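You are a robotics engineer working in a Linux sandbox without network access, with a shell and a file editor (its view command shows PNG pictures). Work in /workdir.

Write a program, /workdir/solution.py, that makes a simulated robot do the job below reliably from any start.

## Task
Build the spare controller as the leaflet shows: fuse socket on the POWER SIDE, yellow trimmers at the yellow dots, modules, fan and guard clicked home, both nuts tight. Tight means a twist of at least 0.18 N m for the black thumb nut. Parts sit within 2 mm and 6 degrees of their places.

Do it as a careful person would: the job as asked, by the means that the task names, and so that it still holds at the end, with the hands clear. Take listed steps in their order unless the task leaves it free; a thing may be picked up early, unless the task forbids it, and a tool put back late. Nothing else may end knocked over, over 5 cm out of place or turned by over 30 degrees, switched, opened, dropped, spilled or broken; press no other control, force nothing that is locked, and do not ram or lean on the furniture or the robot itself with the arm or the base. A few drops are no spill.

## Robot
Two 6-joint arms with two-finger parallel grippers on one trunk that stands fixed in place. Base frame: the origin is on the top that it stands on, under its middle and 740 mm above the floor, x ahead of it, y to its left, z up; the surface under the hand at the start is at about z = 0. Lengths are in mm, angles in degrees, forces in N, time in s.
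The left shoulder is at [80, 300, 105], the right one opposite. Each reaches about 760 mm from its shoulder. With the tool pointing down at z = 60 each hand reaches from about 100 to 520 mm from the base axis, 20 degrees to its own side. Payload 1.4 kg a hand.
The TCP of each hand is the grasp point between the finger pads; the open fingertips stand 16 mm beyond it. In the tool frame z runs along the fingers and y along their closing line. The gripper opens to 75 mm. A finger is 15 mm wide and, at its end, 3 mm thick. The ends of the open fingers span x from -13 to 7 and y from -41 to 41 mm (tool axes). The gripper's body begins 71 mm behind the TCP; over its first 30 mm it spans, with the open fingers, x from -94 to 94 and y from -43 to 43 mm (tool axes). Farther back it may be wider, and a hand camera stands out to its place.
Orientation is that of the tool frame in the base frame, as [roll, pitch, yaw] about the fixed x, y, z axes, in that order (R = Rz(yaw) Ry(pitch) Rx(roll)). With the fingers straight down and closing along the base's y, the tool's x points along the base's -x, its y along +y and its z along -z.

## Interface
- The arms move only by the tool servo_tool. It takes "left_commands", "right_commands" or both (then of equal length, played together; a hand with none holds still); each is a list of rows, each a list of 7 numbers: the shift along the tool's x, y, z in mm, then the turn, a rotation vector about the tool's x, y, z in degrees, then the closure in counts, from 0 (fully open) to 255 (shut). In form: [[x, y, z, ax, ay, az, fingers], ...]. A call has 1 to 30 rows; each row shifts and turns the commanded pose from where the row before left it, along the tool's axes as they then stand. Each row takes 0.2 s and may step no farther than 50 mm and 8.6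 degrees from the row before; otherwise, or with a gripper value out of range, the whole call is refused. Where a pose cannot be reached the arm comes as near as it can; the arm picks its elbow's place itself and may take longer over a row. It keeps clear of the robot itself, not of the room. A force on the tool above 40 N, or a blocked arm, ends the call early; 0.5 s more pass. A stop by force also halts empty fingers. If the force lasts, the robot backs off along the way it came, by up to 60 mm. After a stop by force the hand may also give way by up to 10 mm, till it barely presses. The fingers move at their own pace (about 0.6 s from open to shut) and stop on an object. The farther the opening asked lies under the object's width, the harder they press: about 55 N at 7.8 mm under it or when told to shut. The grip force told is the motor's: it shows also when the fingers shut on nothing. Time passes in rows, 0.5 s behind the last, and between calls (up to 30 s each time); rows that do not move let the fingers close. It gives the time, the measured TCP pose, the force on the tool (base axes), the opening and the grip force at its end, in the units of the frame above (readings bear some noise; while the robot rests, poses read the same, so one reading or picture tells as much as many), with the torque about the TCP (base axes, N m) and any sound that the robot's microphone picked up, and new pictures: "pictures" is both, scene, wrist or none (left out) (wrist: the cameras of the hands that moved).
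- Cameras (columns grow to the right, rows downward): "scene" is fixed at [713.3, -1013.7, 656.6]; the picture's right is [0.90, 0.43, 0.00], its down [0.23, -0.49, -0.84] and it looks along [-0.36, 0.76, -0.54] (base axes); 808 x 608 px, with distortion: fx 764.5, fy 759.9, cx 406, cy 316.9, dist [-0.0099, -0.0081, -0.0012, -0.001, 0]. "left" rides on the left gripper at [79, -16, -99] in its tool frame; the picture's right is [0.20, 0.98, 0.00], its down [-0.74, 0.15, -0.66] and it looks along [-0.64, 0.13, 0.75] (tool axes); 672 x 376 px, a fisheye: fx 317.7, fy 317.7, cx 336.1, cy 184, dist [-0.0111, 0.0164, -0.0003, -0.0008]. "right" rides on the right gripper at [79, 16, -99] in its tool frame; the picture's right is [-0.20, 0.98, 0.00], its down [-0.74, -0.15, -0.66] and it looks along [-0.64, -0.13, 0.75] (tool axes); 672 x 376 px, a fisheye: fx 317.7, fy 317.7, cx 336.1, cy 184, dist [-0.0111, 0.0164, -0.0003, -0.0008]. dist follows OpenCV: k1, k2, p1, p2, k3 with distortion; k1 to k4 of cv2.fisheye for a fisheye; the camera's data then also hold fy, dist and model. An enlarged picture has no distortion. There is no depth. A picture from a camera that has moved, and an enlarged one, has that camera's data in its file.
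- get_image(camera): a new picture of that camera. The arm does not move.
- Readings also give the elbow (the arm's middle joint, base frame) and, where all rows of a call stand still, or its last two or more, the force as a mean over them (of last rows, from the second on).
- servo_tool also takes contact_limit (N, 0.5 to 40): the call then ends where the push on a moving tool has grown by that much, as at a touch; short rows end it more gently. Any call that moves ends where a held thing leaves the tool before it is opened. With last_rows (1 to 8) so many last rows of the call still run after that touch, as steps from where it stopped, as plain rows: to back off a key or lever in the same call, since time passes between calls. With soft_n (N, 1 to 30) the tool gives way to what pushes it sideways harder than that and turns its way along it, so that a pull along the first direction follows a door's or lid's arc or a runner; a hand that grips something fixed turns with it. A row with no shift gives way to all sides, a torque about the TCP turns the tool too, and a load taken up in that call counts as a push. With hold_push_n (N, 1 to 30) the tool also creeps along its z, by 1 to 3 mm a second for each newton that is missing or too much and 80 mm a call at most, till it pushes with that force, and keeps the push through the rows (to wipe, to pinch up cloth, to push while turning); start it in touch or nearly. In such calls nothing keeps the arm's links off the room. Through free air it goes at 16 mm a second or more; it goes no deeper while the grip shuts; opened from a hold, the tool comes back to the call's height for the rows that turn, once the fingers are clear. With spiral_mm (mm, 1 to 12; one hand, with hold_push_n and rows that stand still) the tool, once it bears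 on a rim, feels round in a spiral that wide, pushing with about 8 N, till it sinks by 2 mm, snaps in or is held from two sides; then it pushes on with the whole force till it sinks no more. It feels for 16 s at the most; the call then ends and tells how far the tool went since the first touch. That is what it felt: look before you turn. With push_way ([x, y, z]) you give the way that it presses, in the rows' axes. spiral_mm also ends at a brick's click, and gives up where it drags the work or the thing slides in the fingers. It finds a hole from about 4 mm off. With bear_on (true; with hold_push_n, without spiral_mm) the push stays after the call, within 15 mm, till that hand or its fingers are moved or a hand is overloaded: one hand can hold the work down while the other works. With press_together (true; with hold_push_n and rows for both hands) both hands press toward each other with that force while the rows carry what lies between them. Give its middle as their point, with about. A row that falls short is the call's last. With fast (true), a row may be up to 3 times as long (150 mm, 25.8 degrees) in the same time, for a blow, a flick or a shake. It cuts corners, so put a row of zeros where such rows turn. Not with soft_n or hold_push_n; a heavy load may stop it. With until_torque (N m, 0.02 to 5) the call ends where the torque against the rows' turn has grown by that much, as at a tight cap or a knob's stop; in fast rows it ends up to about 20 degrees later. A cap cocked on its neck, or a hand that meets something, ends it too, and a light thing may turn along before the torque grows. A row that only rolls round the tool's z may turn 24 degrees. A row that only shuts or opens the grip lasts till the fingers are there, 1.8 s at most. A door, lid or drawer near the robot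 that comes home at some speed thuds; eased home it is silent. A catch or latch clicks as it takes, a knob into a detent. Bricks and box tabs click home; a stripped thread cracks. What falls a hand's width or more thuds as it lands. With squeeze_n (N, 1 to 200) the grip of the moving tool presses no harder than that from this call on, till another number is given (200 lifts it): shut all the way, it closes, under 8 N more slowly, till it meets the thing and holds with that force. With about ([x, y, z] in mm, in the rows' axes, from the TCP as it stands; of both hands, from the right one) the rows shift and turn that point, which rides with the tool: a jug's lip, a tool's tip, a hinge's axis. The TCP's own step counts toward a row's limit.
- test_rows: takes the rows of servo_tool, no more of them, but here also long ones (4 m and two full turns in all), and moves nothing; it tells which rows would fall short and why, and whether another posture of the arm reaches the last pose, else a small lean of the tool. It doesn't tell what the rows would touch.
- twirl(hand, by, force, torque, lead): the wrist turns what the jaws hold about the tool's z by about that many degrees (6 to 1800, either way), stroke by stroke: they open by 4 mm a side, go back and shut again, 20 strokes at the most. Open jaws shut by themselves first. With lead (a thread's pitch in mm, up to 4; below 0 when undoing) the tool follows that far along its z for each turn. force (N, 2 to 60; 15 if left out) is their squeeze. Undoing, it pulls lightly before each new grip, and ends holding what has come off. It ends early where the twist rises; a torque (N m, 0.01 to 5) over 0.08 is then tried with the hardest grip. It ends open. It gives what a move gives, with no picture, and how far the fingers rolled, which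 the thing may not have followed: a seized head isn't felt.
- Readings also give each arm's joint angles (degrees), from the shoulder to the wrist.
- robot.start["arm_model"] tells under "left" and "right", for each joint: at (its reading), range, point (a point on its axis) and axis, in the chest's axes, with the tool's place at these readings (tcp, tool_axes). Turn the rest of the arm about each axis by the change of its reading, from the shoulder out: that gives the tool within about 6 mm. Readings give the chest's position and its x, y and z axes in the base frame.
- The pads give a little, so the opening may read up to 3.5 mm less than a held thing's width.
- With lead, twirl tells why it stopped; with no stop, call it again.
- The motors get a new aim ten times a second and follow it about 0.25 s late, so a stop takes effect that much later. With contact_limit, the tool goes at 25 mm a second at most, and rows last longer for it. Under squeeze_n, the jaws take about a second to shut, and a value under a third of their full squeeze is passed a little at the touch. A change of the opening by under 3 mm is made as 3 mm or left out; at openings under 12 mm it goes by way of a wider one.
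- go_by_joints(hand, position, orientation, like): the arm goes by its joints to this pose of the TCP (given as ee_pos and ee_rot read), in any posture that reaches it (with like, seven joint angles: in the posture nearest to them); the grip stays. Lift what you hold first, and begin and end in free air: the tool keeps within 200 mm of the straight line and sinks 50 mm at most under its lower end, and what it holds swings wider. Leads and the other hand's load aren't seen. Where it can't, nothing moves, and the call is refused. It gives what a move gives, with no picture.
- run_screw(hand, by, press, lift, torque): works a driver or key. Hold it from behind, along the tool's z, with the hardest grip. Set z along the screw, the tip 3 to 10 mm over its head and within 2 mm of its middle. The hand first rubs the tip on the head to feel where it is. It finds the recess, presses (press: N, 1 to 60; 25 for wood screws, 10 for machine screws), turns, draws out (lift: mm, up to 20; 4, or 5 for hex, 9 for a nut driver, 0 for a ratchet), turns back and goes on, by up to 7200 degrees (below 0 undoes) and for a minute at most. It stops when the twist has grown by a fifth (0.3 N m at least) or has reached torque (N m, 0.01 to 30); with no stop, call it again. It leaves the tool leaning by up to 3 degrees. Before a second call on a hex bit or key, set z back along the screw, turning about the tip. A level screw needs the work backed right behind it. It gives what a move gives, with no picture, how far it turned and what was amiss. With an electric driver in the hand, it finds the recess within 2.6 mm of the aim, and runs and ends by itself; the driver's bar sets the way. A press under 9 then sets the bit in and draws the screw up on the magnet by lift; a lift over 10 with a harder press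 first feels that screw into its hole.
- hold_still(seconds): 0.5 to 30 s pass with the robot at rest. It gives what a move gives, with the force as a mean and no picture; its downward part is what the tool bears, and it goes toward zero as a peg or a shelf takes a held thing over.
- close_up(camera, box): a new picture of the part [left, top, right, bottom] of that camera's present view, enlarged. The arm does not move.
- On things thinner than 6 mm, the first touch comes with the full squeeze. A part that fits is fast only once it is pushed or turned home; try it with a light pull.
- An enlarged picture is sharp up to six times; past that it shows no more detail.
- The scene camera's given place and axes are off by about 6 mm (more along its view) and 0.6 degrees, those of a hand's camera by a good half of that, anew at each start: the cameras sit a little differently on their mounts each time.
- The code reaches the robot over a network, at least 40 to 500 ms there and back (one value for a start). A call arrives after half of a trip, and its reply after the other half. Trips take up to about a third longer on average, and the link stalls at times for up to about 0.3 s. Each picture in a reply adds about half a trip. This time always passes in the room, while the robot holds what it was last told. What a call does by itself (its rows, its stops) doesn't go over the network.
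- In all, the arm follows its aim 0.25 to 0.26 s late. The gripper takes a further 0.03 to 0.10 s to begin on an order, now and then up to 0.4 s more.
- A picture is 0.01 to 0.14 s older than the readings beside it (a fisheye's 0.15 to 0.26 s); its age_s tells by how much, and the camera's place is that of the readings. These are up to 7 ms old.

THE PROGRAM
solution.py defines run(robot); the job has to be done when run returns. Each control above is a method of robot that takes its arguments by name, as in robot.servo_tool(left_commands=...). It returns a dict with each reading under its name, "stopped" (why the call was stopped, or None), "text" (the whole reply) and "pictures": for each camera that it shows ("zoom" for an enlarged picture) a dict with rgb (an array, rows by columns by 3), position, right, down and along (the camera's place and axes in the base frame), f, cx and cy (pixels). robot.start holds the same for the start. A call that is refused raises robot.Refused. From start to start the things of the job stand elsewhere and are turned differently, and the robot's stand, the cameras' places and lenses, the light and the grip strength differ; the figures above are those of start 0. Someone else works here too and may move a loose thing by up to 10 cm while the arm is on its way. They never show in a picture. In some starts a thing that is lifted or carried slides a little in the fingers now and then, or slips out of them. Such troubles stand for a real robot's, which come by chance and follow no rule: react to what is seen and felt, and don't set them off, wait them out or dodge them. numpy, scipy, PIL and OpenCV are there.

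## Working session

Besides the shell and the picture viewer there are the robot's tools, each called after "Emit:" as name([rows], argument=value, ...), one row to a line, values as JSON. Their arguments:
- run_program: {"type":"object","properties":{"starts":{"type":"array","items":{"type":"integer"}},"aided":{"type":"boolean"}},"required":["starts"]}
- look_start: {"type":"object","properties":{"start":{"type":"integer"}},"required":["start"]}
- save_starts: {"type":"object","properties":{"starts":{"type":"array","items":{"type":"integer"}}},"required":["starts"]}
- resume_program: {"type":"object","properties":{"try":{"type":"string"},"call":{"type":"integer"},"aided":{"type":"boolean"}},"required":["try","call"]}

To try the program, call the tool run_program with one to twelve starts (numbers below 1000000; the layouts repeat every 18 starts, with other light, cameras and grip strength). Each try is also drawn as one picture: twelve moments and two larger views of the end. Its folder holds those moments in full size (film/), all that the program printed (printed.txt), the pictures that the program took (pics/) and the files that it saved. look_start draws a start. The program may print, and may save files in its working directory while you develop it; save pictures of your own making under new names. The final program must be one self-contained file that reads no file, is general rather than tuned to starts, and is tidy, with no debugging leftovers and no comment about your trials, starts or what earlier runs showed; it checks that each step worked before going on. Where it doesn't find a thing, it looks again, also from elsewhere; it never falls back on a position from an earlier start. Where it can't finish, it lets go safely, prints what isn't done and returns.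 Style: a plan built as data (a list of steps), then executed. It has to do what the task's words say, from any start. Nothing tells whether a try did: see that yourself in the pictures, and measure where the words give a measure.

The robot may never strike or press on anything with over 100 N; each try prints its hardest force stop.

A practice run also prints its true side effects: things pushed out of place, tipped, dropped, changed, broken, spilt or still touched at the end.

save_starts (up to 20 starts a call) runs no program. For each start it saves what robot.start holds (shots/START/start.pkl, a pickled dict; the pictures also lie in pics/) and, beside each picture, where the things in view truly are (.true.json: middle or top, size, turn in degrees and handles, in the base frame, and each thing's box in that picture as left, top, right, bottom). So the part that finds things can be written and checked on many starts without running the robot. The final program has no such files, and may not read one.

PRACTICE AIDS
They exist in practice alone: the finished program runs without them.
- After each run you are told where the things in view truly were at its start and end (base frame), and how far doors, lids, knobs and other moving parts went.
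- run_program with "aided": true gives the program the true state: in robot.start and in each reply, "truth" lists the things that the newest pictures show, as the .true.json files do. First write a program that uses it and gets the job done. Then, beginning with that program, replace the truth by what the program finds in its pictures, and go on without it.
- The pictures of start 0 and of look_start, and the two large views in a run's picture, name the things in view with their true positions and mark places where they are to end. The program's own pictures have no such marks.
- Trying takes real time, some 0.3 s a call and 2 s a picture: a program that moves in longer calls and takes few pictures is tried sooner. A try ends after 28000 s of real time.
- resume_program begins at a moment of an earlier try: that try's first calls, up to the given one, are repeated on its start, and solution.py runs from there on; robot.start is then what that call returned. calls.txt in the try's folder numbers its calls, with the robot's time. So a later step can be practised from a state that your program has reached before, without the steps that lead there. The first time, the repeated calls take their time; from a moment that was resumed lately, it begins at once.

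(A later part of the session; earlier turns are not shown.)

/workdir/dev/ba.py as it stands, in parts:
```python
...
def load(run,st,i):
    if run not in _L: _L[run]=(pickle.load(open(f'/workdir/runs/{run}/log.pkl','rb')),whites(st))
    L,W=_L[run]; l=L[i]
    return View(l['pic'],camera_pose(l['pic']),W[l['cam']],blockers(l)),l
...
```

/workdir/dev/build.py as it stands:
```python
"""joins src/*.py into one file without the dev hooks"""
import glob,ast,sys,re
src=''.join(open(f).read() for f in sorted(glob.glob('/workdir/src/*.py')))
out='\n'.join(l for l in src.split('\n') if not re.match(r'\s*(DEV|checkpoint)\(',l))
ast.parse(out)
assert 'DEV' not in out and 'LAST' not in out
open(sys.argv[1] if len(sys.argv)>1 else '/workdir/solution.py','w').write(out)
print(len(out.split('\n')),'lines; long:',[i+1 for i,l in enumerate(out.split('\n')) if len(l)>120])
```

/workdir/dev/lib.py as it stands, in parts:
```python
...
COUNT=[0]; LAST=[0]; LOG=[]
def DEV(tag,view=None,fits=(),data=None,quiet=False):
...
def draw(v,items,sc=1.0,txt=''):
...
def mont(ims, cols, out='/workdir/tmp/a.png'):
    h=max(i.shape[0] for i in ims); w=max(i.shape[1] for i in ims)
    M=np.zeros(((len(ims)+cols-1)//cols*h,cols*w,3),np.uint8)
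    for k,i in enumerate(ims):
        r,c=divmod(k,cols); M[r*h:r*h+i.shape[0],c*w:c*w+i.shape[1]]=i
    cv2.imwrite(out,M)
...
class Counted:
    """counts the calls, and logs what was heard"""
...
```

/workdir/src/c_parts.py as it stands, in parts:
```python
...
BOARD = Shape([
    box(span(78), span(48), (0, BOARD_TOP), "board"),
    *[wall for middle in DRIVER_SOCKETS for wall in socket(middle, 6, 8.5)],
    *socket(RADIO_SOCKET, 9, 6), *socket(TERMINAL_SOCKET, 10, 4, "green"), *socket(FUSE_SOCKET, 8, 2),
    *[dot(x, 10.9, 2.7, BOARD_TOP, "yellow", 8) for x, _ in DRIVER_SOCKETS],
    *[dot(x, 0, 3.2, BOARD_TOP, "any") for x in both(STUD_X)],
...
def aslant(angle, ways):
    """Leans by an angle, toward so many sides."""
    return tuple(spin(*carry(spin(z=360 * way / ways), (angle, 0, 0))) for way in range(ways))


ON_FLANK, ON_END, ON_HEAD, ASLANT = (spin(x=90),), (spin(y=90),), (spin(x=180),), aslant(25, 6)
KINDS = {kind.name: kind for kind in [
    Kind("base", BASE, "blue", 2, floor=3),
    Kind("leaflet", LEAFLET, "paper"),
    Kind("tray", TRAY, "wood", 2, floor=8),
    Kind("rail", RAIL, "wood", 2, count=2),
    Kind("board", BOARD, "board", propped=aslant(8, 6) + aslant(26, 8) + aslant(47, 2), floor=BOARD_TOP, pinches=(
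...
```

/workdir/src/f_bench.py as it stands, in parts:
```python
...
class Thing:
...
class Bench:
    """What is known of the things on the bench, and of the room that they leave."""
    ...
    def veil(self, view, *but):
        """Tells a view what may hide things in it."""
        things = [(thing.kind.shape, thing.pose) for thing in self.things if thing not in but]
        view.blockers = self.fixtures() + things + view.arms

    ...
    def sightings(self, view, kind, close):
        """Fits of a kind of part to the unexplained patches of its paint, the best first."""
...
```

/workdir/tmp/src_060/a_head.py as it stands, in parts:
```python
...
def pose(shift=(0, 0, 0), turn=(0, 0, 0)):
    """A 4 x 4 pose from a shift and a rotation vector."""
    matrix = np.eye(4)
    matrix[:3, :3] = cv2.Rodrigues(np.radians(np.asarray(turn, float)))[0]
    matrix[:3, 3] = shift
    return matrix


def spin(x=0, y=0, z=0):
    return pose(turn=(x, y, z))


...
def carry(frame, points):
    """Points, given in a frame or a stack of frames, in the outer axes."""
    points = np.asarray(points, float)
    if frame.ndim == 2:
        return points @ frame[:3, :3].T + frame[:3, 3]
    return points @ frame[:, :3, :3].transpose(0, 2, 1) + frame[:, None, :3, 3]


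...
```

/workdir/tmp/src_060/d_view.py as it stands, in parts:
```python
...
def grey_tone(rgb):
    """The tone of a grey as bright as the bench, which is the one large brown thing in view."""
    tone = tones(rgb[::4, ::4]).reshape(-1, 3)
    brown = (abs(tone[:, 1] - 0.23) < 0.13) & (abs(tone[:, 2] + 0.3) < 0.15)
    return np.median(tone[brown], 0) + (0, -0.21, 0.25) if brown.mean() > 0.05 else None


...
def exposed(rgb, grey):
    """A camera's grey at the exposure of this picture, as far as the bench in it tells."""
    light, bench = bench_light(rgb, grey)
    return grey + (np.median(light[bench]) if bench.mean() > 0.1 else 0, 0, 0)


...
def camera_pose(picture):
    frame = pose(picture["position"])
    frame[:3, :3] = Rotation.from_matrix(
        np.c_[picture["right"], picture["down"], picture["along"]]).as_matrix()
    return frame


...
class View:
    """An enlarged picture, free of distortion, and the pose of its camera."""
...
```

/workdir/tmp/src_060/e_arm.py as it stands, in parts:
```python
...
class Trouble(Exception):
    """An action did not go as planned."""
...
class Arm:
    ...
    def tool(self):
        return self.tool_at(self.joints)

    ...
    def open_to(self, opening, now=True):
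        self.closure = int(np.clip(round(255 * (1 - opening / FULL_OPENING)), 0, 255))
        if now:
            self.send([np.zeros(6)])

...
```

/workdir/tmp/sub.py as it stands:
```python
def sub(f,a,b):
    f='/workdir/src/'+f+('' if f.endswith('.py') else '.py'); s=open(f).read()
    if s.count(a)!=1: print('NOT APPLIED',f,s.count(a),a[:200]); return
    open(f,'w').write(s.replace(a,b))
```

```bash
cd /workdir/tmp && cat > e11.py <<'EOF'
from sub import sub
sub('c_parts','''"green", 2, lying=ON_FLANK, fallen=ON_END + ON_HEAD, propped=ASLANT, lean=6,
        , pinches=(''','''"green", **BLOCK, lean=6, pinches=(''')
sub('c_parts','''"red", 2, lying=ON_FLANK, fallen=ON_END + ON_HEAD, propped=ASLANT, lean=6''','''"red", **BLOCK, lean=6''')
sub('c_parts','''"navy", 2, lying=ON_FLANK, fallen=ON_END + ON_HEAD, propped=ASLANT, lean=8''','''"navy", **BLOCK, lean=8''')
sub('c_parts','''ON_FLANK, ON_END, ON_HEAD, ASLANT = (spin(x=90),), (spin(y=90),), (spin(x=180),), aslant(25, 6)
''','''ON_FLANK, ON_END, ON_HEAD = (spin(x=90),), (spin(y=90),), (spin(x=180),)
BLOCK = dict(symmetry=2, lying=ON_FLANK, fallen=ON_END + ON_HEAD, propped=aslant(25, 6))
''')
sub('c_parts','propped=ASLANT, lean=10','propped=aslant(25, 6), lean=10')
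EOF
python e11.py && cd .. && sed -n 122,160p src/c_parts.py && cat > tmp/h1.py <<'EOF'
import sys; sys.path.insert(0,'/workdir/dev')
from lib import *
P='/workdir/runs/060_start158/pics/'
g=grey_tone(cv2.imread(P+'000_right.png')[...,::-1])
class A: held=None
ims=[]
for n in (116,120,137):
    pic=json.load(open(P+f'{n}_zoom.json')); pic['rgb']=cv2.imread(P+f'{n}_zoom.png')[...,::-1]
    v=View(pic,camera_pose(pic),exposed(pic['rgb'],g))
    b=Bench([]); b.things=[Thing(KINDS['base'],pose((385,-251,0),(0,0,-45)),1.5,True)]
    b.veil(v); t=time.time()
    f=b.sightings(v,KINDS['board'],True)
    print(n,[(round(x.edges,2),round(x.paints,2),round(x.shown,2),x.pose[:3,3],np.degrees(np.arccos(x.pose[2,2]))) for x in f],time.time()-t)
    ims.append(draw(v,[(BOARD,f[0].pose,(0,255,255))],0.7))
mont(ims,3)
EOF
python tmp/h1.py
```

```text
def crosswise(half, stray, z):
    """The two pinches on a square part."""
    return Pinch(0, span(half), span(stray), z), Pinch(1, span(stray), span(half), z)


def aslant(angle, ways):
    """Leans by an angle, toward so many sides."""
    return tuple(spin(*carry(spin(z=360 * way / ways), (angle, 0, 0))) for way in range(ways))


ON_FLANK, ON_END, ON_HEAD = (spin(x=90),), (spin(y=90),), (spin(x=180),)
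BLOCK = dict(symmetry=2, lying=ON_FLANK, fallen=ON_END + ON_HEAD, propped=aslant(25, 6))
KINDS = {kind.name: kind for kind in [
    Kind("base", BASE, "blue", 2, floor=3),
    Kind("leaflet", LEAFLET, "paper"),
    Kind("tray", TRAY, "wood", 2, floor=8),
    Kind("rail", RAIL, "wood", 2, count=2),
    Kind("board", BOARD, "board", propped=aslant(8, 6) + aslant(26, 8) + aslant(47, 2), floor=BOARD_TOP, pinches=(
        Pinch(0, span(15), span(6, -8), (4.5, 19)), Pinch(1, span(6), span(6.9, -8), (4.5, 19), final=False))),
    Kind("driver", DRIVER, "purple", count=5, lying=(spin(y=94), spin(y=-94)),
         fallen=tuple(spin(x=angle) for angle in (94, -94, 125, 180)), propped=aslant(25, 6), lean=10, pinches=(
        Pinch(0, span(7), span(5.5, 3), (14, 24.5)), Pinch(1, span(4.5), span(7.1, 3), (18, 28.5)),
        Pinch(0, span(8.1), span(7), (4, 16), final=False), Pinch(1, span(5), span(11), (4, 16)),
        Pinch(2, span(4.5), span(5.5, 3), (0, 24.1)))),
    Kind("radio", RADIO, "navy", **BLOCK, lean=8, pinches=(
        Pinch(0, span(9), span(4.5), (14.6, 25)), Pinch(1, span(5.5), span(6.2), (14.2, 24.5)),
        Pinch(0, span(12.5), span(5), (4, 16)), Pinch(1, span(8), span(8), (4, 16), final=False),
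        Pinch(2, span(5.5), span(4.5), (0, 20.1)))),
    Kind("terminal block", TERMINAL, "green", **BLOCK, lean=6, pinches=(
        Pinch(0, span(11), span(4), (11, 20)), Pinch(1, span(5.5), span(6.5), (10.5, 20)),
        Pinch(2, span(5.5), span(4), (0, 22)))),
    Kind("fuse", FUSE, "red", **BLOCK, lean=6, pinches=(
        Pinch(0, span(9.5), span(2.3), (10.5, 19)), Pinch(1, span(5.5), span(3.5), (10, 19)),
        Pinch(2, span(5.5), span(2.3), (0, 20.7)))),
    Kind("hood", HOOD, "blue", 2, propped=aslant(12, 6) + aslant(28, 8), floor=HOOD_TOP,
         pinches=crosswise(28.3, 9, (36.5, 44))),
    Kind("fan", FAN, "black", 4, fallen=ON_FLANK + ON_HEAD, lean=15, floor=17, pinches=crosswise(25, 9, (11.5, 16.5))),
    Kind("guard", GUARD, "white", 4, fallen=ON_FLANK + ON_HEAD, pinches=crosswise(28, 9, (2, 7.5))),
    Kind("nut", NUT, "black", 8, count=2, fallen=ON_FLANK + ON_HEAD, lean=9, pinches=crosswise(12.4, 6, (4, 12.5))),
116 [(0.0, 0.0, 0.0, array([ 389.94, -274.51,   15.5 ]), np.float64(0.0)), (0.0, 0.0, 0.0, array([ 537.87, -259.41,    0.  ]), np.float64(0.0))] 0.35350680351257324
120 [(0.0, 0.0, 0.0, array([ 390.9 , -275.28,   15.5 ]), np.float64(0.0)), (0.0, 0.0, 0.0, array([ 535.97, -261.51,    0.  ]), np.float64(0.0))] 0.3496816158294678
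137 [(0.0, 0.0, 0.0, array([ 375.68, -232.55,   15.5 ]), np.float64(0.0)), (0.0, 0.0, 0.0, array([ 413.18, -318.83,   15.5 ]), np.float64(0.0)), (0.0, 0.0, 0.0, array([ 533.2 , -236.59,    0.  ]), np.float64(0.0)), (0.0, 0.0, 0.0, array([ 340.49, -223.87,   15.5 ]), np.float64(0.0))] 0.6105859279632568
```

```bash
cd /workdir/tmp && cat > e12.py <<'EOF'
from sub import sub
sub('f_bench','''            if close and fit.score < 0.65 and fit.paints > 0.3 and kind.propped:''','''            if close and kind.propped and fit.score < 0.65 and (fit.paints > 0.3 or radius > 45):''')
EOF
python e12.py && cd .. && python tmp/h1.py
```

```text
116 [(np.float64(0.9), np.float64(0.73), np.float64(1.0), array([ 375.62, -276.91,   49.73]), np.float64(51.71243151032639)), (0.0, 0.0, 0.0, array([ 537.87, -259.41,    0.  ]), np.float64(0.0))] 5.626684665679932
120 [(np.float64(0.92), np.float64(0.75), np.float64(1.0), array([ 374.42, -276.93,   49.03]), np.float64(51.497689501534836)), (0.0, 0.0, 0.0, array([ 535.97, -261.51,    0.  ]), np.float64(0.0))] 5.562143325805664
137 [(0.0, 0.0, 0.0, array([ 375.68, -232.55,   15.5 ]), np.float64(0.0)), (0.0, 0.0, 0.0, array([ 413.18, -318.83,   15.5 ]), np.float64(0.0)), (0.0, 0.0, 0.0, array([ 533.2 , -236.59,    0.  ]), np.float64(0.0)), (0.0, 0.0, 0.0, array([ 340.49, -223.87,   15.5 ]), np.float64(0.0))] 10.753017902374268
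```

View /workdir/tmp/a.png

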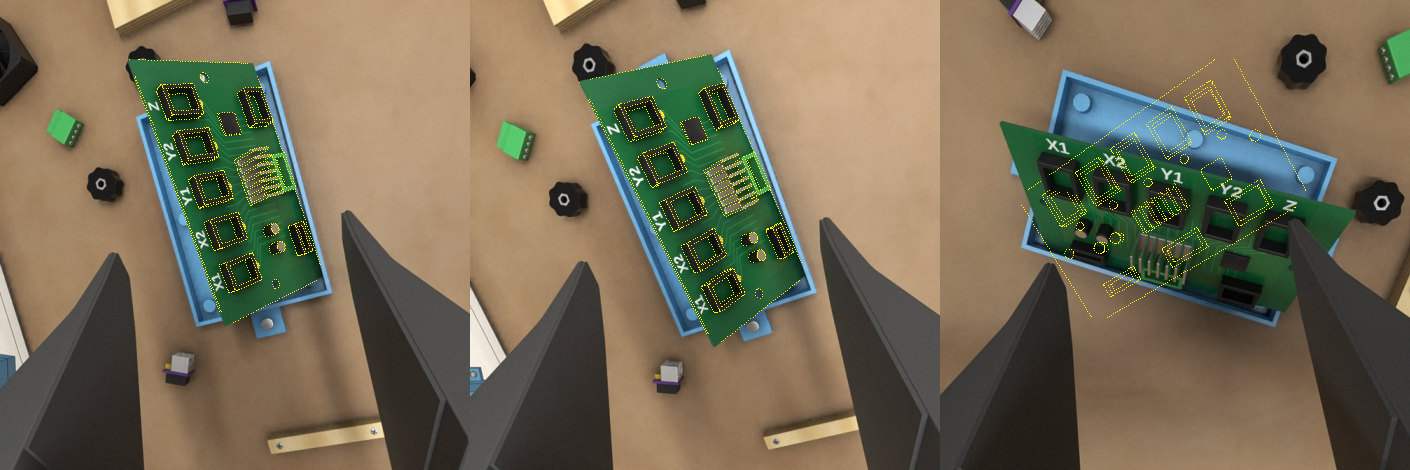

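Emit:
run_program(starts=[14,13,4,5,10,11])

```text
start 14: the program ran to its end; ended at 477 s after 193 calls; force stops 0; side effects: none; picture: runs/061_start14/film.png
truly, at the start (base frame, mm): circuit board middle [103.0, -90.0, 17.0], turned -162.0 degrees; blue hood middle [260.0, 125.0, 23.0], turned -171.0 degrees; motor driver middle [362.0, -113.0, 8.0], turned -66.0 degrees; motor driver middle [501.0, -565.0, 8.0], turned -64.0 degrees; motor driver middle [403.0, -551.0, 8.0], turned -137.0 degrees; motor driver middle [448.0, -376.0, 8.0], turned -61.0 degrees; motor driver middle [694.0, -363.0, 8.0], turned -62.0 degrees; red fuse middle [273.0, -441.0, 4.0], turned -2.0 degrees; terminal block middle [542.0, -238.0, 7.0], turned -94.0 degrees; radio module middle [543.0, -650.0, 8.0], turned 176.0 degrees; black fan middle [621.0, -259.0, 10.0], turned 63.0 degrees; white fan guard middle [725.0, -443.0, 5.0], turned 79.0 degrees; black thumb nut middle [486.0, -215.0, 8.0], turned 41.0 degrees; black thumb nut middle [494.0, -307.0, 8.0], turned 121.0 degrees; leaflet middle [611.0, -26.0, 133.0], turned -45.0 degrees
truly, at the end (base frame, mm): circuit board middle [385.0, -251.0, 20.0], turned -45.0 degrees; blue hood middle [384.0, -251.0, 39.0], turned 135.0 degrees; motor driver middle [362.0, -113.0, 8.0], turned -66.0 degrees; motor driver middle [501.0, -565.0, 8.0], turned -64.0 degrees; motor driver middle [403.0, -551.0, 8.0], turned -137.0 degrees; motor driver middle [448.0, -376.0, 8.0], turned -61.0 degrees; motor driver middle [694.0, -363.0, 8.0], turned -62.0 degrees; red fuse middle [273.0, -441.0, 4.0], turned -2.0 degrees; terminal block middle [542.0, -238.0, 7.0], turned -94.0 degrees; radio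 module middle [543.0, -650.0, 8.0], turned 176.0 degrees; black fan middle [621.0, -259.0, 10.0], turned 63.0 degrees; white fan guard middle [725.0, -443.0, 5.0], turned 79.0 degrees; black thumb nut middle [486.0, -215.0, 8.0], turned 41.0 degrees; black thumb nut middle [494.0, -307.0, 8.0], turned 121.0 degrees

start 13: the program ran to its end; ended at 305 s after 144 calls; force stops 0; side effects: none; picture: runs/061_start13/film.png
truly, at the start (base frame, mm): circuit board middle [163.0, -128.0, 10.0], turned -23.0 degrees; blue hood middle [286.0, 74.0, 23.0], turned 123.0 degrees; motor driver middle [262.0, -328.0, 8.0], turned 152.0 degrees; motor driver middle [462.0, -86.0, 8.0], turned -32.0 degrees; motor driver middle [408.0, -359.0, 8.0], turned -81.0 degrees; motor driver middle [397.0, -99.0, 8.0], turned 125.0 degrees; motor driver middle [290.0, -276.0, 8.0], turned 135.0 degrees; red fuse middle [488.0, -328.0, 19.0], turned -45.0 degrees; terminal block middle [493.0, -426.0, 7.0], turned 164.0 degrees; radio module middle [724.0, -370.0, 8.0], turned -13.0 degrees; black fan middle [590.0, -177.0, 10.0], turned -115.0 degrees; white fan guard middle [650.0, -296.0, 5.0], turned -22.0 degrees; black thumb nut middle [425.0, 36.0, 8.0], turned 66.0 degrees; black thumb nut middle [498.0, -166.0, 8.0], turned -4.0 degrees; leaflet middle [581.0, 73.0, 133.0], turned -45.0 degrees; l-shaped letter middle [718.0, -562.0, 9.0], turned 125.0 degrees
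truly, at the end (base frame, mm): circuit board middle [385.0, -181.0, 20.0], turned -45.0 degrees; blue hood middle [384.0, -180.0, 39.0], turned -45.0 degrees; motor driver middle [262.0, -328.0, 8.0], turned 152.0 degrees; motor driver middle [462.0, -86.0, 8.0], turned -32.0 degrees; motor driver middle [408.0, -359.0, 8.0], turned -81.0 degrees; motor driver middle [397.0, -99.0, 8.0], turned 125.0 degrees; motor driver middle [290.0, -276.0, 8.0], turned 135.0 degrees; red fuse middle [488.0, -328.0, 19.0], turned -45.0 degrees; terminal block middle [493.0, -426.0, 7.0], turned 164.0 degrees; radio module middle [724.0, -370.0, 8.0], turned -13.0 degrees; black fan middle [590.0, -177.0, 10.0], turned -115.0 degrees; white fan guard middle [650.0, -296.0, 5.0], turned -22.0 degrees; black thumb nut middle [425.0, 36.0, 8.0], turned 66.0 degrees; black thumb nut middle [498.0, -166.0, 8.0], turned -4.0 degrees; leaflet middle [-192.0, 558.0, 133.0], turned -45.0 degrees; blue motor plate middle [-211.0, 298.0, 6.0], turned -49.0 degrees

start 4: the program ran to its end; ended at 423 s after 195 calls; force stops 0; side effects: none; picture: runs/061_start4/film.png
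truly, at the start (base frame, mm): circuit board middle [188.0, 641.0, 17.0], turned -11.0 degrees; blue hood middle [478.0, 805.0, 23.0], turned -124.0 degrees; motor driver middle [468.0, 49.0, 8.0], turned 97.0 degrees; motor driver middle [395.0, 161.0, 8.0], turned 31.0 degrees; motor driver middle [459.0, 431.0, 8.0], turned 134.0 degrees; motor driver middle [451.0, 149.0, 8.0], turned -44.0 degrees; motor driver middle [266.0, 443.0, 14.0], turned -23.0 degrees; red fuse middle [177.0, 248.0, 4.0], turned 36.0 degrees; terminal block middle [406.0, 415.0, 7.0], turned 132.0 degrees; black fan middle [381.0, 252.0, 10.0], turned 121.0 degrees; white fan guard middle [489.0, 165.0, 5.0], turned -79.0 degrees; black thumb nut middle [342.0, 636.0, 8.0], turned 79.0 degrees; black thumb nut middle [448.0, 310.0, 8.0], turned -173.0 degrees; routed sign board middle [295.0, -400.0, 9.0], turned -90.0 degrees; o-shaped letter middle [430.0, -135.0, 9.0], turned -70.0 degrees; e-shaped letter middle [345.0, -135.0, 9.0], turned -115.0 degrees
truly, at the end (base frame, mm): circuit board middle [294.0, 450.0, 20.0], turned -90.0 degrees; blue hood middle [294.0, 450.0, 39.0], turned -90.0 degrees; motor driver middle [468.0, 49.0, 8.0], turned 97.0 degrees; motor driver middle [395.0, 161.0, 8.0], turned 31.0 degrees; motor driver middle [459.0, 431.0, 8.0], turned 134.0 degrees; motor driver middle [451.0, 149.0, 8.0], turned -44.0 degrees; motor driver middle [422.0, 534.0, 8.0], turned -109.0 degrees; red fuse middle [177.0, 248.0, 4.0], turned 36.0 degrees; terminal block middle [406.0, 415.0, 7.0], turned 132.0 degrees; radio module middle [150.0, 176.0, 8.0], turned 127.0 degrees; black fan middle [381.0, 252.0, 10.0], turned 121.0 degrees; white fan guard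 middle [489.0, 165.0, 5.0], turned -79.0 degrees; black thumb nut middle [342.0, 636.0, 8.0], turned 79.0 degrees; black thumb nut middle [448.0, 310.0, 8.0], turned -173.0 degrees

start 5: the program ran to its end; ended at 672 s after 248 calls; force stops 0; side effects: none; picture: runs/061_start5/film.png
truly, at the start (base frame, mm): circuit board middle [264.0, 391.0, 16.0], turned 106.0 degrees; blue hood middle [475.0, 376.0, 23.0], turned 6.0 degrees; motor driver middle [126.0, -244.0, 8.0], turned -168.0 degrees; motor driver middle [192.0, 124.0, 8.0], turned -67.0 degrees; motor driver middle [574.0, -273.0, 8.0], turned -57.0 degrees; motor driver middle [145.0, -20.0, 8.0], turned -90.0 degrees; motor driver middle [570.0, -200.0, 8.0], turned -74.0 degrees; red fuse middle [204.0, -108.0, 4.0], turned 108.0 degrees; terminal block middle [309.0, -318.0, 7.0], turned -177.0 degrees; radio module middle [153.0, -183.0, 8.0], turned -106.0 degrees; black fan middle [453.0, -76.0, 10.0], turned -30.0 degrees; white fan guard middle [402.0, -179.0, 5.0], turned 89.0 degrees; black thumb nut middle [395.0, 165.0, 8.0], turned 166.0 degrees; black thumb nut middle [392.0, 74.0, 8.0], turned -78.0 degrees; t-shaped letter middle [345.0, -455.0, 9.0], turned 175.0 degrees; l-shaped letter middle [260.0, -455.0, 9.0], turned 80.0 degrees
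truly, at the end (base frame, mm): circuit board middle [294.0, 51.0, 20.0], turned -90.0 degrees; blue hood middle [295.0, 51.0, 39.0], turned -90.0 degrees; motor driver middle [126.0, -244.0, 8.0], turned -168.0 degrees; motor driver middle [146.0, 114.0, 8.0], turned -46.0 degrees; motor driver middle [574.0, -273.0, 8.0], turned -57.0 degrees; motor driver middle [145.0, -20.0, 8.0], turned -90.0 degrees; motor driver middle [570.0, -200.0, 8.0], turned -74.0 degrees; red fuse middle [204.0, -108.0, 4.0], turned 108.0 degrees; terminal block middle [309.0, -318.0, 7.0], turned -177.0 degrees; radio module middle [153.0, -183.0, 8.0], turned -106.0 degrees; black fan middle [453.0, -76.0, 10.0], turned -30.0 degrees; white fan guard middle [402.0, -179.0, 5.0], turned 89.0 degrees; black thumb nut middle [395.0, 165.0, 8.0], turned 166.0 degrees; black thumb nut middle [395.0, 74.0, 8.0], turned -72.0 degrees
drop: the board is not where it was

start 10: the program ran to its end; ended at 481 s after 224 calls; force stops 0; side effects: none; picture: runs/061_start10/film.png
truly, at the start (base frame, mm): circuit board middle [306.0, 707.0, 15.0], turned 91.0 degrees; blue hood middle [472.0, 662.0, 23.0], turned -127.0 degrees; motor driver middle [218.0, 181.0, 8.0], turned -75.0 degrees; motor driver middle [559.0, 39.0, 8.0], turned 113.0 degrees; motor driver middle [277.0, 300.0, 12.0], turned 39.0 degrees; motor driver middle [401.0, 134.0, 8.0], turned 149.0 degrees; motor driver middle [195.0, 7.0, 8.0], turned 140.0 degrees; red fuse middle [230.0, 242.0, 4.0], turned -11.0 degrees; terminal block middle [406.0, 281.0, 7.0], turned 169.0 degrees; radio module middle [168.0, 101.0, 8.0], turned 58.0 degrees; black fan middle [436.0, 207.0, 10.0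], turned 172.0 degrees; white fan guard middle [393.0, 34.0, 5.0], turned 98.0 degrees; black thumb nut middle [416.0, 496.0, 8.0], turned -156.0 degrees; black thumb nut middle [464.0, 320.0, 8.0], turned 21.0 degrees; o-shaped letter middle [430.0, -235.0, 9.0], turned -70.0 degrees; e-shaped letter middle [345.0, -235.0, 9.0], turned -115.0 degrees
truly, at the end (base frame, mm): circuit board middle [295.0, 350.0, 20.0], turned -90.0 degrees; blue hood middle [296.0, 350.0, 39.0], turned -90.0 degrees; motor driver middle [218.0, 181.0, 8.0], turned -75.0 degrees; motor driver middle [559.0, 39.0, 8.0], turned 113.0 degrees; motor driver middle [444.0, 396.0, 8.0], turned 123.0 degrees; motor driver middle [401.0, 134.0, 8.0], turned 149.0 degrees; motor driver middle [195.0, 7.0, 8.0], turned 140.0 degrees; red fuse middle [230.0, 242.0, 4.0], turned -11.0 degrees; terminal block middle [406.0, 281.0, 7.0], turned 169.0 degrees; radio module middle [168.0, 101.0, 8.0], turned 58.0 degrees; black fan middle [436.0, 207.0, 10.0], turned 172.0 degrees; white fan guard middle [393.0, 34.0, 5.0], turned 98.0 degrees; black thumb nut middle [416.0, 496.0, 8.0], turned -156.0 degrees; black thumb nut middle [464.0, 320.0, 8.0], turned 21.0 degrees

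start 11: the program ran to its end; ended at 387 s after 162 calls; force stops 0; side effects: none; picture: runs/061_start11/film.png
truly, at the start (base frame, mm): circuit board middle [138.0, 111.0, 10.0], turned 88.0 degrees; blue hood middle [385.0, 349.0, 23.0], turned -83.0 degrees; motor driver middle [463.0, -218.0, 8.0], turned -82.0 degrees; motor driver middle [234.0, -72.0, 8.0], turned 163.0 degrees; motor driver middle [149.0, -6.0, 8.0], turned -174.0 degrees; motor driver middle [460.0, -285.0, 8.0], turned 175.0 degrees; motor driver middle [103.0, -56.0, 8.0], turned -154.0 degrees; red fuse middle [361.0, -64.0, 4.0], turned 137.0 degrees; terminal block middle [475.0, -39.0, 7.0], turned -132.0 degrees; radio module middle [155.0, -110.0, 8.0], turned 161.0 degrees; black fan middle [436.0, -109.0, 10.0], turned 170.0 degrees; white fan guard middle [382.0, -337.0, 5.0], turned 111.0 degrees; black thumb nut middle [418.0, 102.0, 8.0], turned -90.0 degrees; black thumb nut middle [451.0, 23.0, 8.0], turned 155.0 degrees; t-shaped letter middle [345.0, -455.0, 9.0], turned 175.0 degrees; l-shaped letter middle [260.0, -455.0, 9.0], turned 80.0 degrees
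truly, at the end (base frame, mm): circuit board middle [295.0, 49.0, 20.0], turned -90.0 degrees; blue hood middle [295.0, 49.0, 39.0], turned -90.0 degrees; motor driver middle [463.0, -218.0, 8.0], turned -82.0 degrees; motor driver middle [234.0, -72.0, 8.0], turned 163.0 degrees; motor driver middle [149.0, -6.0, 8.0], turned -174.0 degrees; motor driver middle [460.0, -285.0, 8.0], turned 175.0 degrees; motor driver middle [103.0, -56.0, 8.0], turned -154.0 degrees; red fuse middle [361.0, -64.0, 4.0], turned 137.0 degrees; terminal block middle [475.0, -39.0, 7.0], turned -132.0 degrees; radio module middle [155.0, -110.0, 8.0], turned 161.0 degrees; black fan middle [436.0, -109.0, 10.0], turned 170.0 degrees; white fan guard middle [382.0, -337.0, 5.0], turned 111.0 degrees; black thumb nut middle [420.0, 102.0, 8.0], turned -90.0 degrees; black thumb nut middle [451.0, 23.0, 8.0], turned 155.0 degrees
drop: the board is not where it was
```

```bash
cd /workdir && for d in runs/061*; do echo == $d; grep -E 'DROP|route (board|hood)|TROUBLE|FITTED|drag|sight (board|hood)' $d/log.txt | cut -c1-150; done
```

```text
== runs/061_start10
55 route board left  [  1.2   8.   30.    3.1 293.8 702.9  18. ]
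58 sight board 0.93x0.74/0.91 [-0.77 -1.5   1.95 -0.47 -0.32 -0.07]
67 DROP board  [-5.52 -3.63  0.    0.    0.   -4.69]
126 route board left  [902.5   7.8  30.   41.5 260.3 359.3  54.1]
133 sight board 0.94x0.83/0.93 [ 2.01  0.38  1.49  1.09 -0.01  0.71]
158 sight board 0.94x0.86/0.80 [-0.2   0.15  0.29 -0.13 -0.12 -0.21]
159 FITTED board  
162 route hood left  [  1.5   8.   56.6  24.3 453.4 670.2  23.1]
165 sight hood 0.93x0.87/0.68 [-0.23  3.17  4.57  0.34  0.12  0.15]
172 DROP hood  [ 1.33 -1.24  0.    0.    0.    0.76]
179 route hood left  [  1.    8.   56.6   2.3 284.5 357.4  56.7]
182 sight hood 0.83x0.80/0.97 [-0.2   1.33  1.06  0.04  2.19 -0.24]
217 sight hood 0.76x0.88/0.94 [0.77 1.18 0.03 0.19 0.3  0.31]
218 FITTED hood  
== runs/061_start11
35 route board left  [  1.1   8.   30.    0.2 131.2 107.6   9.9]
38 sight board 0.24x0.36/0.93 [ 2.19 -2.34 -0.78 -0.02  0.12  1.55]
38 TROUBLE drop  the board is not where it was @ persist>drop>fetch>take>pick>reach_for>sight
45 route board left  [  1.4   8.   30.    2.8 159.1  94.6  10. ]
48 sight board 0.92x0.79/0.91 [-0.84  2.76  0.24  0.19 -0.27 -0.07]
56 DROP board  [ 0.48 19.04  0.    0.    0.    7.35]
69 route board left  [  1.1   8.   30.    8.  352.8  55.9  22.7]
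72 sight board 0.89x0.76/0.92 [-2.6  -0.46  1.17  0.16  0.93 -0.18]
96 sight board 0.90x0.81/0.82 [ 0.09 -0.7  -0.16 -0.19  0.08 -0.07]
97 FITTED board  
100 route hood left  [  1.1   8.   56.6   5.9 381.  348.5  22.5]
103 sight hood 0.87x0.86/0.77 [-2.06 -1.64 -1.15  0.19  0.28 -0.17]
110 DROP hood  [-7.14 -4.17  0.    0.    0.   -3.16]
123 route hood left  [  1.3   8.   56.6   2.7 332.1  41.7  43.2]
126 sight hood 0.85x0.90/0.93 [-1.17 -0.51 -1.   -0.   -0.14 -0.09]
155 sight hood 0.86x0.85/0.92 [ 1.23 -1.24  0.05 -0.05 -0.09  0.02]
156 FITTED hood  
== runs/061_start13
34 route board right  [   1.     8.    30.     0.6  161.4 -128.9   10.6]
37 sight board 0.87x0.81/0.91 [ 0.87  0.54  0.56  0.19 -0.06 -0.05]
43 DROP board  [ 25.6 -43.1   0.    0.    0.    5.7]
56 route board right  [   1.     8.    30.    16.7  358.3 -242.2   24.3]
59 sight board 0.96x0.77/0.95 [ 1.45  0.95 -0.51 -0.48  0.01 -0.2 ]
86 sight board 0.92x0.83/0.78 [-0.4  -0.13  0.38 -0.15  0.18 -0.07]
87 FITTED board  
90 route hood right  [  1.1   8.   56.6   6.2 287.4  74.4  23.3]
93 sight hood 0.96x0.81/0.93 [-0.98 -0.34  2.66  0.13 -0.01  0.01]
99 DROP hood  [ 0.97 18.46  0.    0.    0.    2.31]
106 route hood right  [   1.1    8.    56.6   22.   359.8 -214.7   42. ]
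109 sight hood 0.94x0.80/0.87 [ 1.01 -0.03  0.05 -0.02 -0.04 -0.  ]
138 sight hood 0.82x0.86/0.94 [-1.62 -0.78 -0.73 -0.05  0.56 -0.11]
139 FITTED hood  
== runs/061_start14
35 route board right  [  2.3   8.   13.8   4.6 115.  -95.   16.5]
38 sight board 0.93x0.81/0.87 [ 0.5   3.23  0.64  0.72 -0.5   0.03]
71 route board right  [   1.     8.    30.     3.3  254.3 -338.5   10.5]
78 sight board 0.90x0.74/0.91 [ 1.58  0.78 -0.22  0.25 -0.09  0.24]
85 DROP board  [ 3.48 -4.9   0.    0.    0.   -9.44]
98 route board right  [   1.1    8.    30.    17.8  339.6 -291.1   22. ]
101 sight board 0.95x0.78/0.96 [ 1.31  1.86  0.64  0.41 -0.24  0.29]
124 sight board 0.89x0.81/0.84 [-0.23 -0.27  0.03 -0.05 -0.07 -0.08]
125 FITTED board  
132 route hood right  [  1.2   8.   56.6  12.  268.8 126.7  23.1]
139 sight hood 0.93x0.85/0.86 [-1.15 -2.65  0.36  0.61 -0.05  0.22]
147 DROP hood  [-14.62  -1.77   0.     0.     0.     7.49]
154 route hood right  [   1.2    8.    56.6   11.9  368.6 -234.2   49.1]
157 sight hood 0.88x0.84/0.95 [-0.4   1.59  3.88  0.19  0.25 -0.09]
186 sight hood 0.71x0.90/0.97 [ 0.93 -1.37 -0.05  0.02 -0.26  0.14]
187 FITTED hood  
== runs/061_start4
57 route board left  [  1.    8.   30.    4.7 182.8 650.7  20.6]
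60 sight board 0.95x0.70/0.92 [ 0.96  0.57  1.48 -0.44  0.25  0.14]
67 DROP board  [-3.26 -0.87  0.    0.    0.    9.98]
80 route board left  [  1.    8.   30.    0.4 294.3 462.5  76.1]
83 sight board 0.87x0.80/0.91 [-0.96 -0.21  0.96  0.46  0.74  0.46]
105 sight board 0.92x0.80/0.80 [ 0.19 -0.33  1.3   0.11  0.04  0.06]
106 FITTED board  
109 route hood left  [  2.6   8.   56.6  55.4 473.1 817.7  24.7]
112 sight hood 0.92x0.92/0.62 [ 0.08  0.34  5.19 -0.26  0.36 -0.02]
131 route hood left  [  1.1   8.   56.6   0.  136.8 509.6  22.3]
134 sight hood 0.88x0.87/0.85 [-2.49 -1.1   2.82  0.64  0.57  0.64]
140 DROP hood  [ 3.3  -8.21  0.    0.    0.   -0.03]
147 route hood left  [  1.2   8.   56.6   4.5 301.2 459.6  54. ]
150 sight hood 0.81x0.84/0.97 [-2.91  0.35  0.7   0.7   0.65  0.39]
189 sight hood 0.80x0.89/1.00 [-3.58  6.53 -1.53 -0.69  1.13 -0.06]
190 FITTED hood  
== runs/061_start5
35 drag board left  [-73.7 -84.5   0.    0.3 260.4 390.4  15. ]
38 sight board 0.90x0.81/0.94 [-0.84 -1.48 -0.45 -0.23  0.15 -0.18]
42 dragged  [-31.1 -66.1   2.1   4.7 -10.4   0.9 -73.7 -84.5   0.    2.1   6.7  12.7]
69 drag board left  [-18.4 -28.3   0.    0.1 240.2 331.5  24.5]
76 sight board 0.93x0.81/0.95 [-7.44 -5.15 -7.45 -0.26  0.64  0.06]
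80 dragged  [ -0.5 -13.1  -0.7   4.4  -4.7   1.4 -18.4 -28.3   0.   -1.6   4.5   9.9]
88 route board right  [  2.9   8.   13.8  55.1 241.7 328.4  25.9]
91 sight board 0.91x0.67/0.75 [-2.82  1.14  0.76  0.39  0.36  0.23]
111 route board right  [   1.1    8.    30.     5.9  481.  -311.    11.4]
114 sight board 0.10x0.19/0.95 [ 0.74  1.47 -1.53  0.45 -0.47 -0.12]
114 TROUBLE drop  the board is not where it was @ persist>drop>fetch>take>pick>reach_for>sight
127 route board right  [   1.7    8.    30.     3.7  415.4 -370.4   11.6]
130 sight board 0.93x0.84/0.91 [-1.62  1.13 -4.01  0.29  0.2   0.19]
139 DROP board  [-11.23 -18.54   0.     0.     0.    -1.49]
156 route board left  [  1.    8.   30.   15.2 228.4  55.6  23.6]
159 sight board 0.94x0.80/0.95 [ 2.09  0.52  0.97 -0.61  0.22 -0.43]
186 sight board 0.91x0.83/0.78 [-0.28 -0.26 -0.33 -0.36  0.24 -0.19]
187 FITTED board  
190 route hood left  [  1.1   8.   56.6   5.6 471.8 372.   23.6]
193 sight hood 0.85x0.85/0.81 [ 0.22 -0.38 -1.89 -0.32 -0.26 -0.3 ]
200 DROP hood  [ 5.89 15.9   0.    0.    0.    0.66]
207 route hood left  [  1.3   8.   56.6   1.4 328.6  38.2  42.9]
210 sight hood 0.83x0.88/0.94 [-0.71  0.09  1.52 -0.35 -0.4   0.06]
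241 sight hood 0.67x0.83/0.95 [ 0.7  -0.7   0.59 -0.06  0.05 -0.2 ]
242 FITTED hood  
```

```bash
cd /workdir && python dev/build.py && cp solution.py tmp/solution_1455.py && cat > dev/exp4.py <<'EOF'
import sys; sys.path.insert(0,'/workdir/dev')
import lib,os
import numpy as np
from lib import *
rnd=np.random.default_rng(int(os.getcwd().split('start')[-1])+int(os.path.basename(os.getcwd())[:3])*1000)
plain=Job.go
def go(self,arm,path,**options):
    if arm.held and not self.troubles and len(path) and rnd.random()<0.14:
        plain(self,arm,path[:rnd.integers(len(path))+1],**options)
        DEV('DROP '+arm.held.kind.name,data=carry(arm.tool@arm.hold,arm.held.kind.shape.middle))
        arm.open_to(min(arm.opening+12,75)); arm.open_to(0)
        raise Trouble('dropped on purpose')
    plain(self,arm,path,**options)
Job.go=go
class Limited(Counted):
    def __getattr__(s,name):
        if COUNT[0]>1600: raise SystemExit
        return Counted.__getattr__(s,name)
def run(robot):
    lib.ATTEMPTS=5
    try: lib.run(Limited(robot))
    except SystemExit: print('cut short')
    lib.DEV('END')
EOF
cp dev/exp4.py solution.py
```

```text
2421 lines; long: []
```

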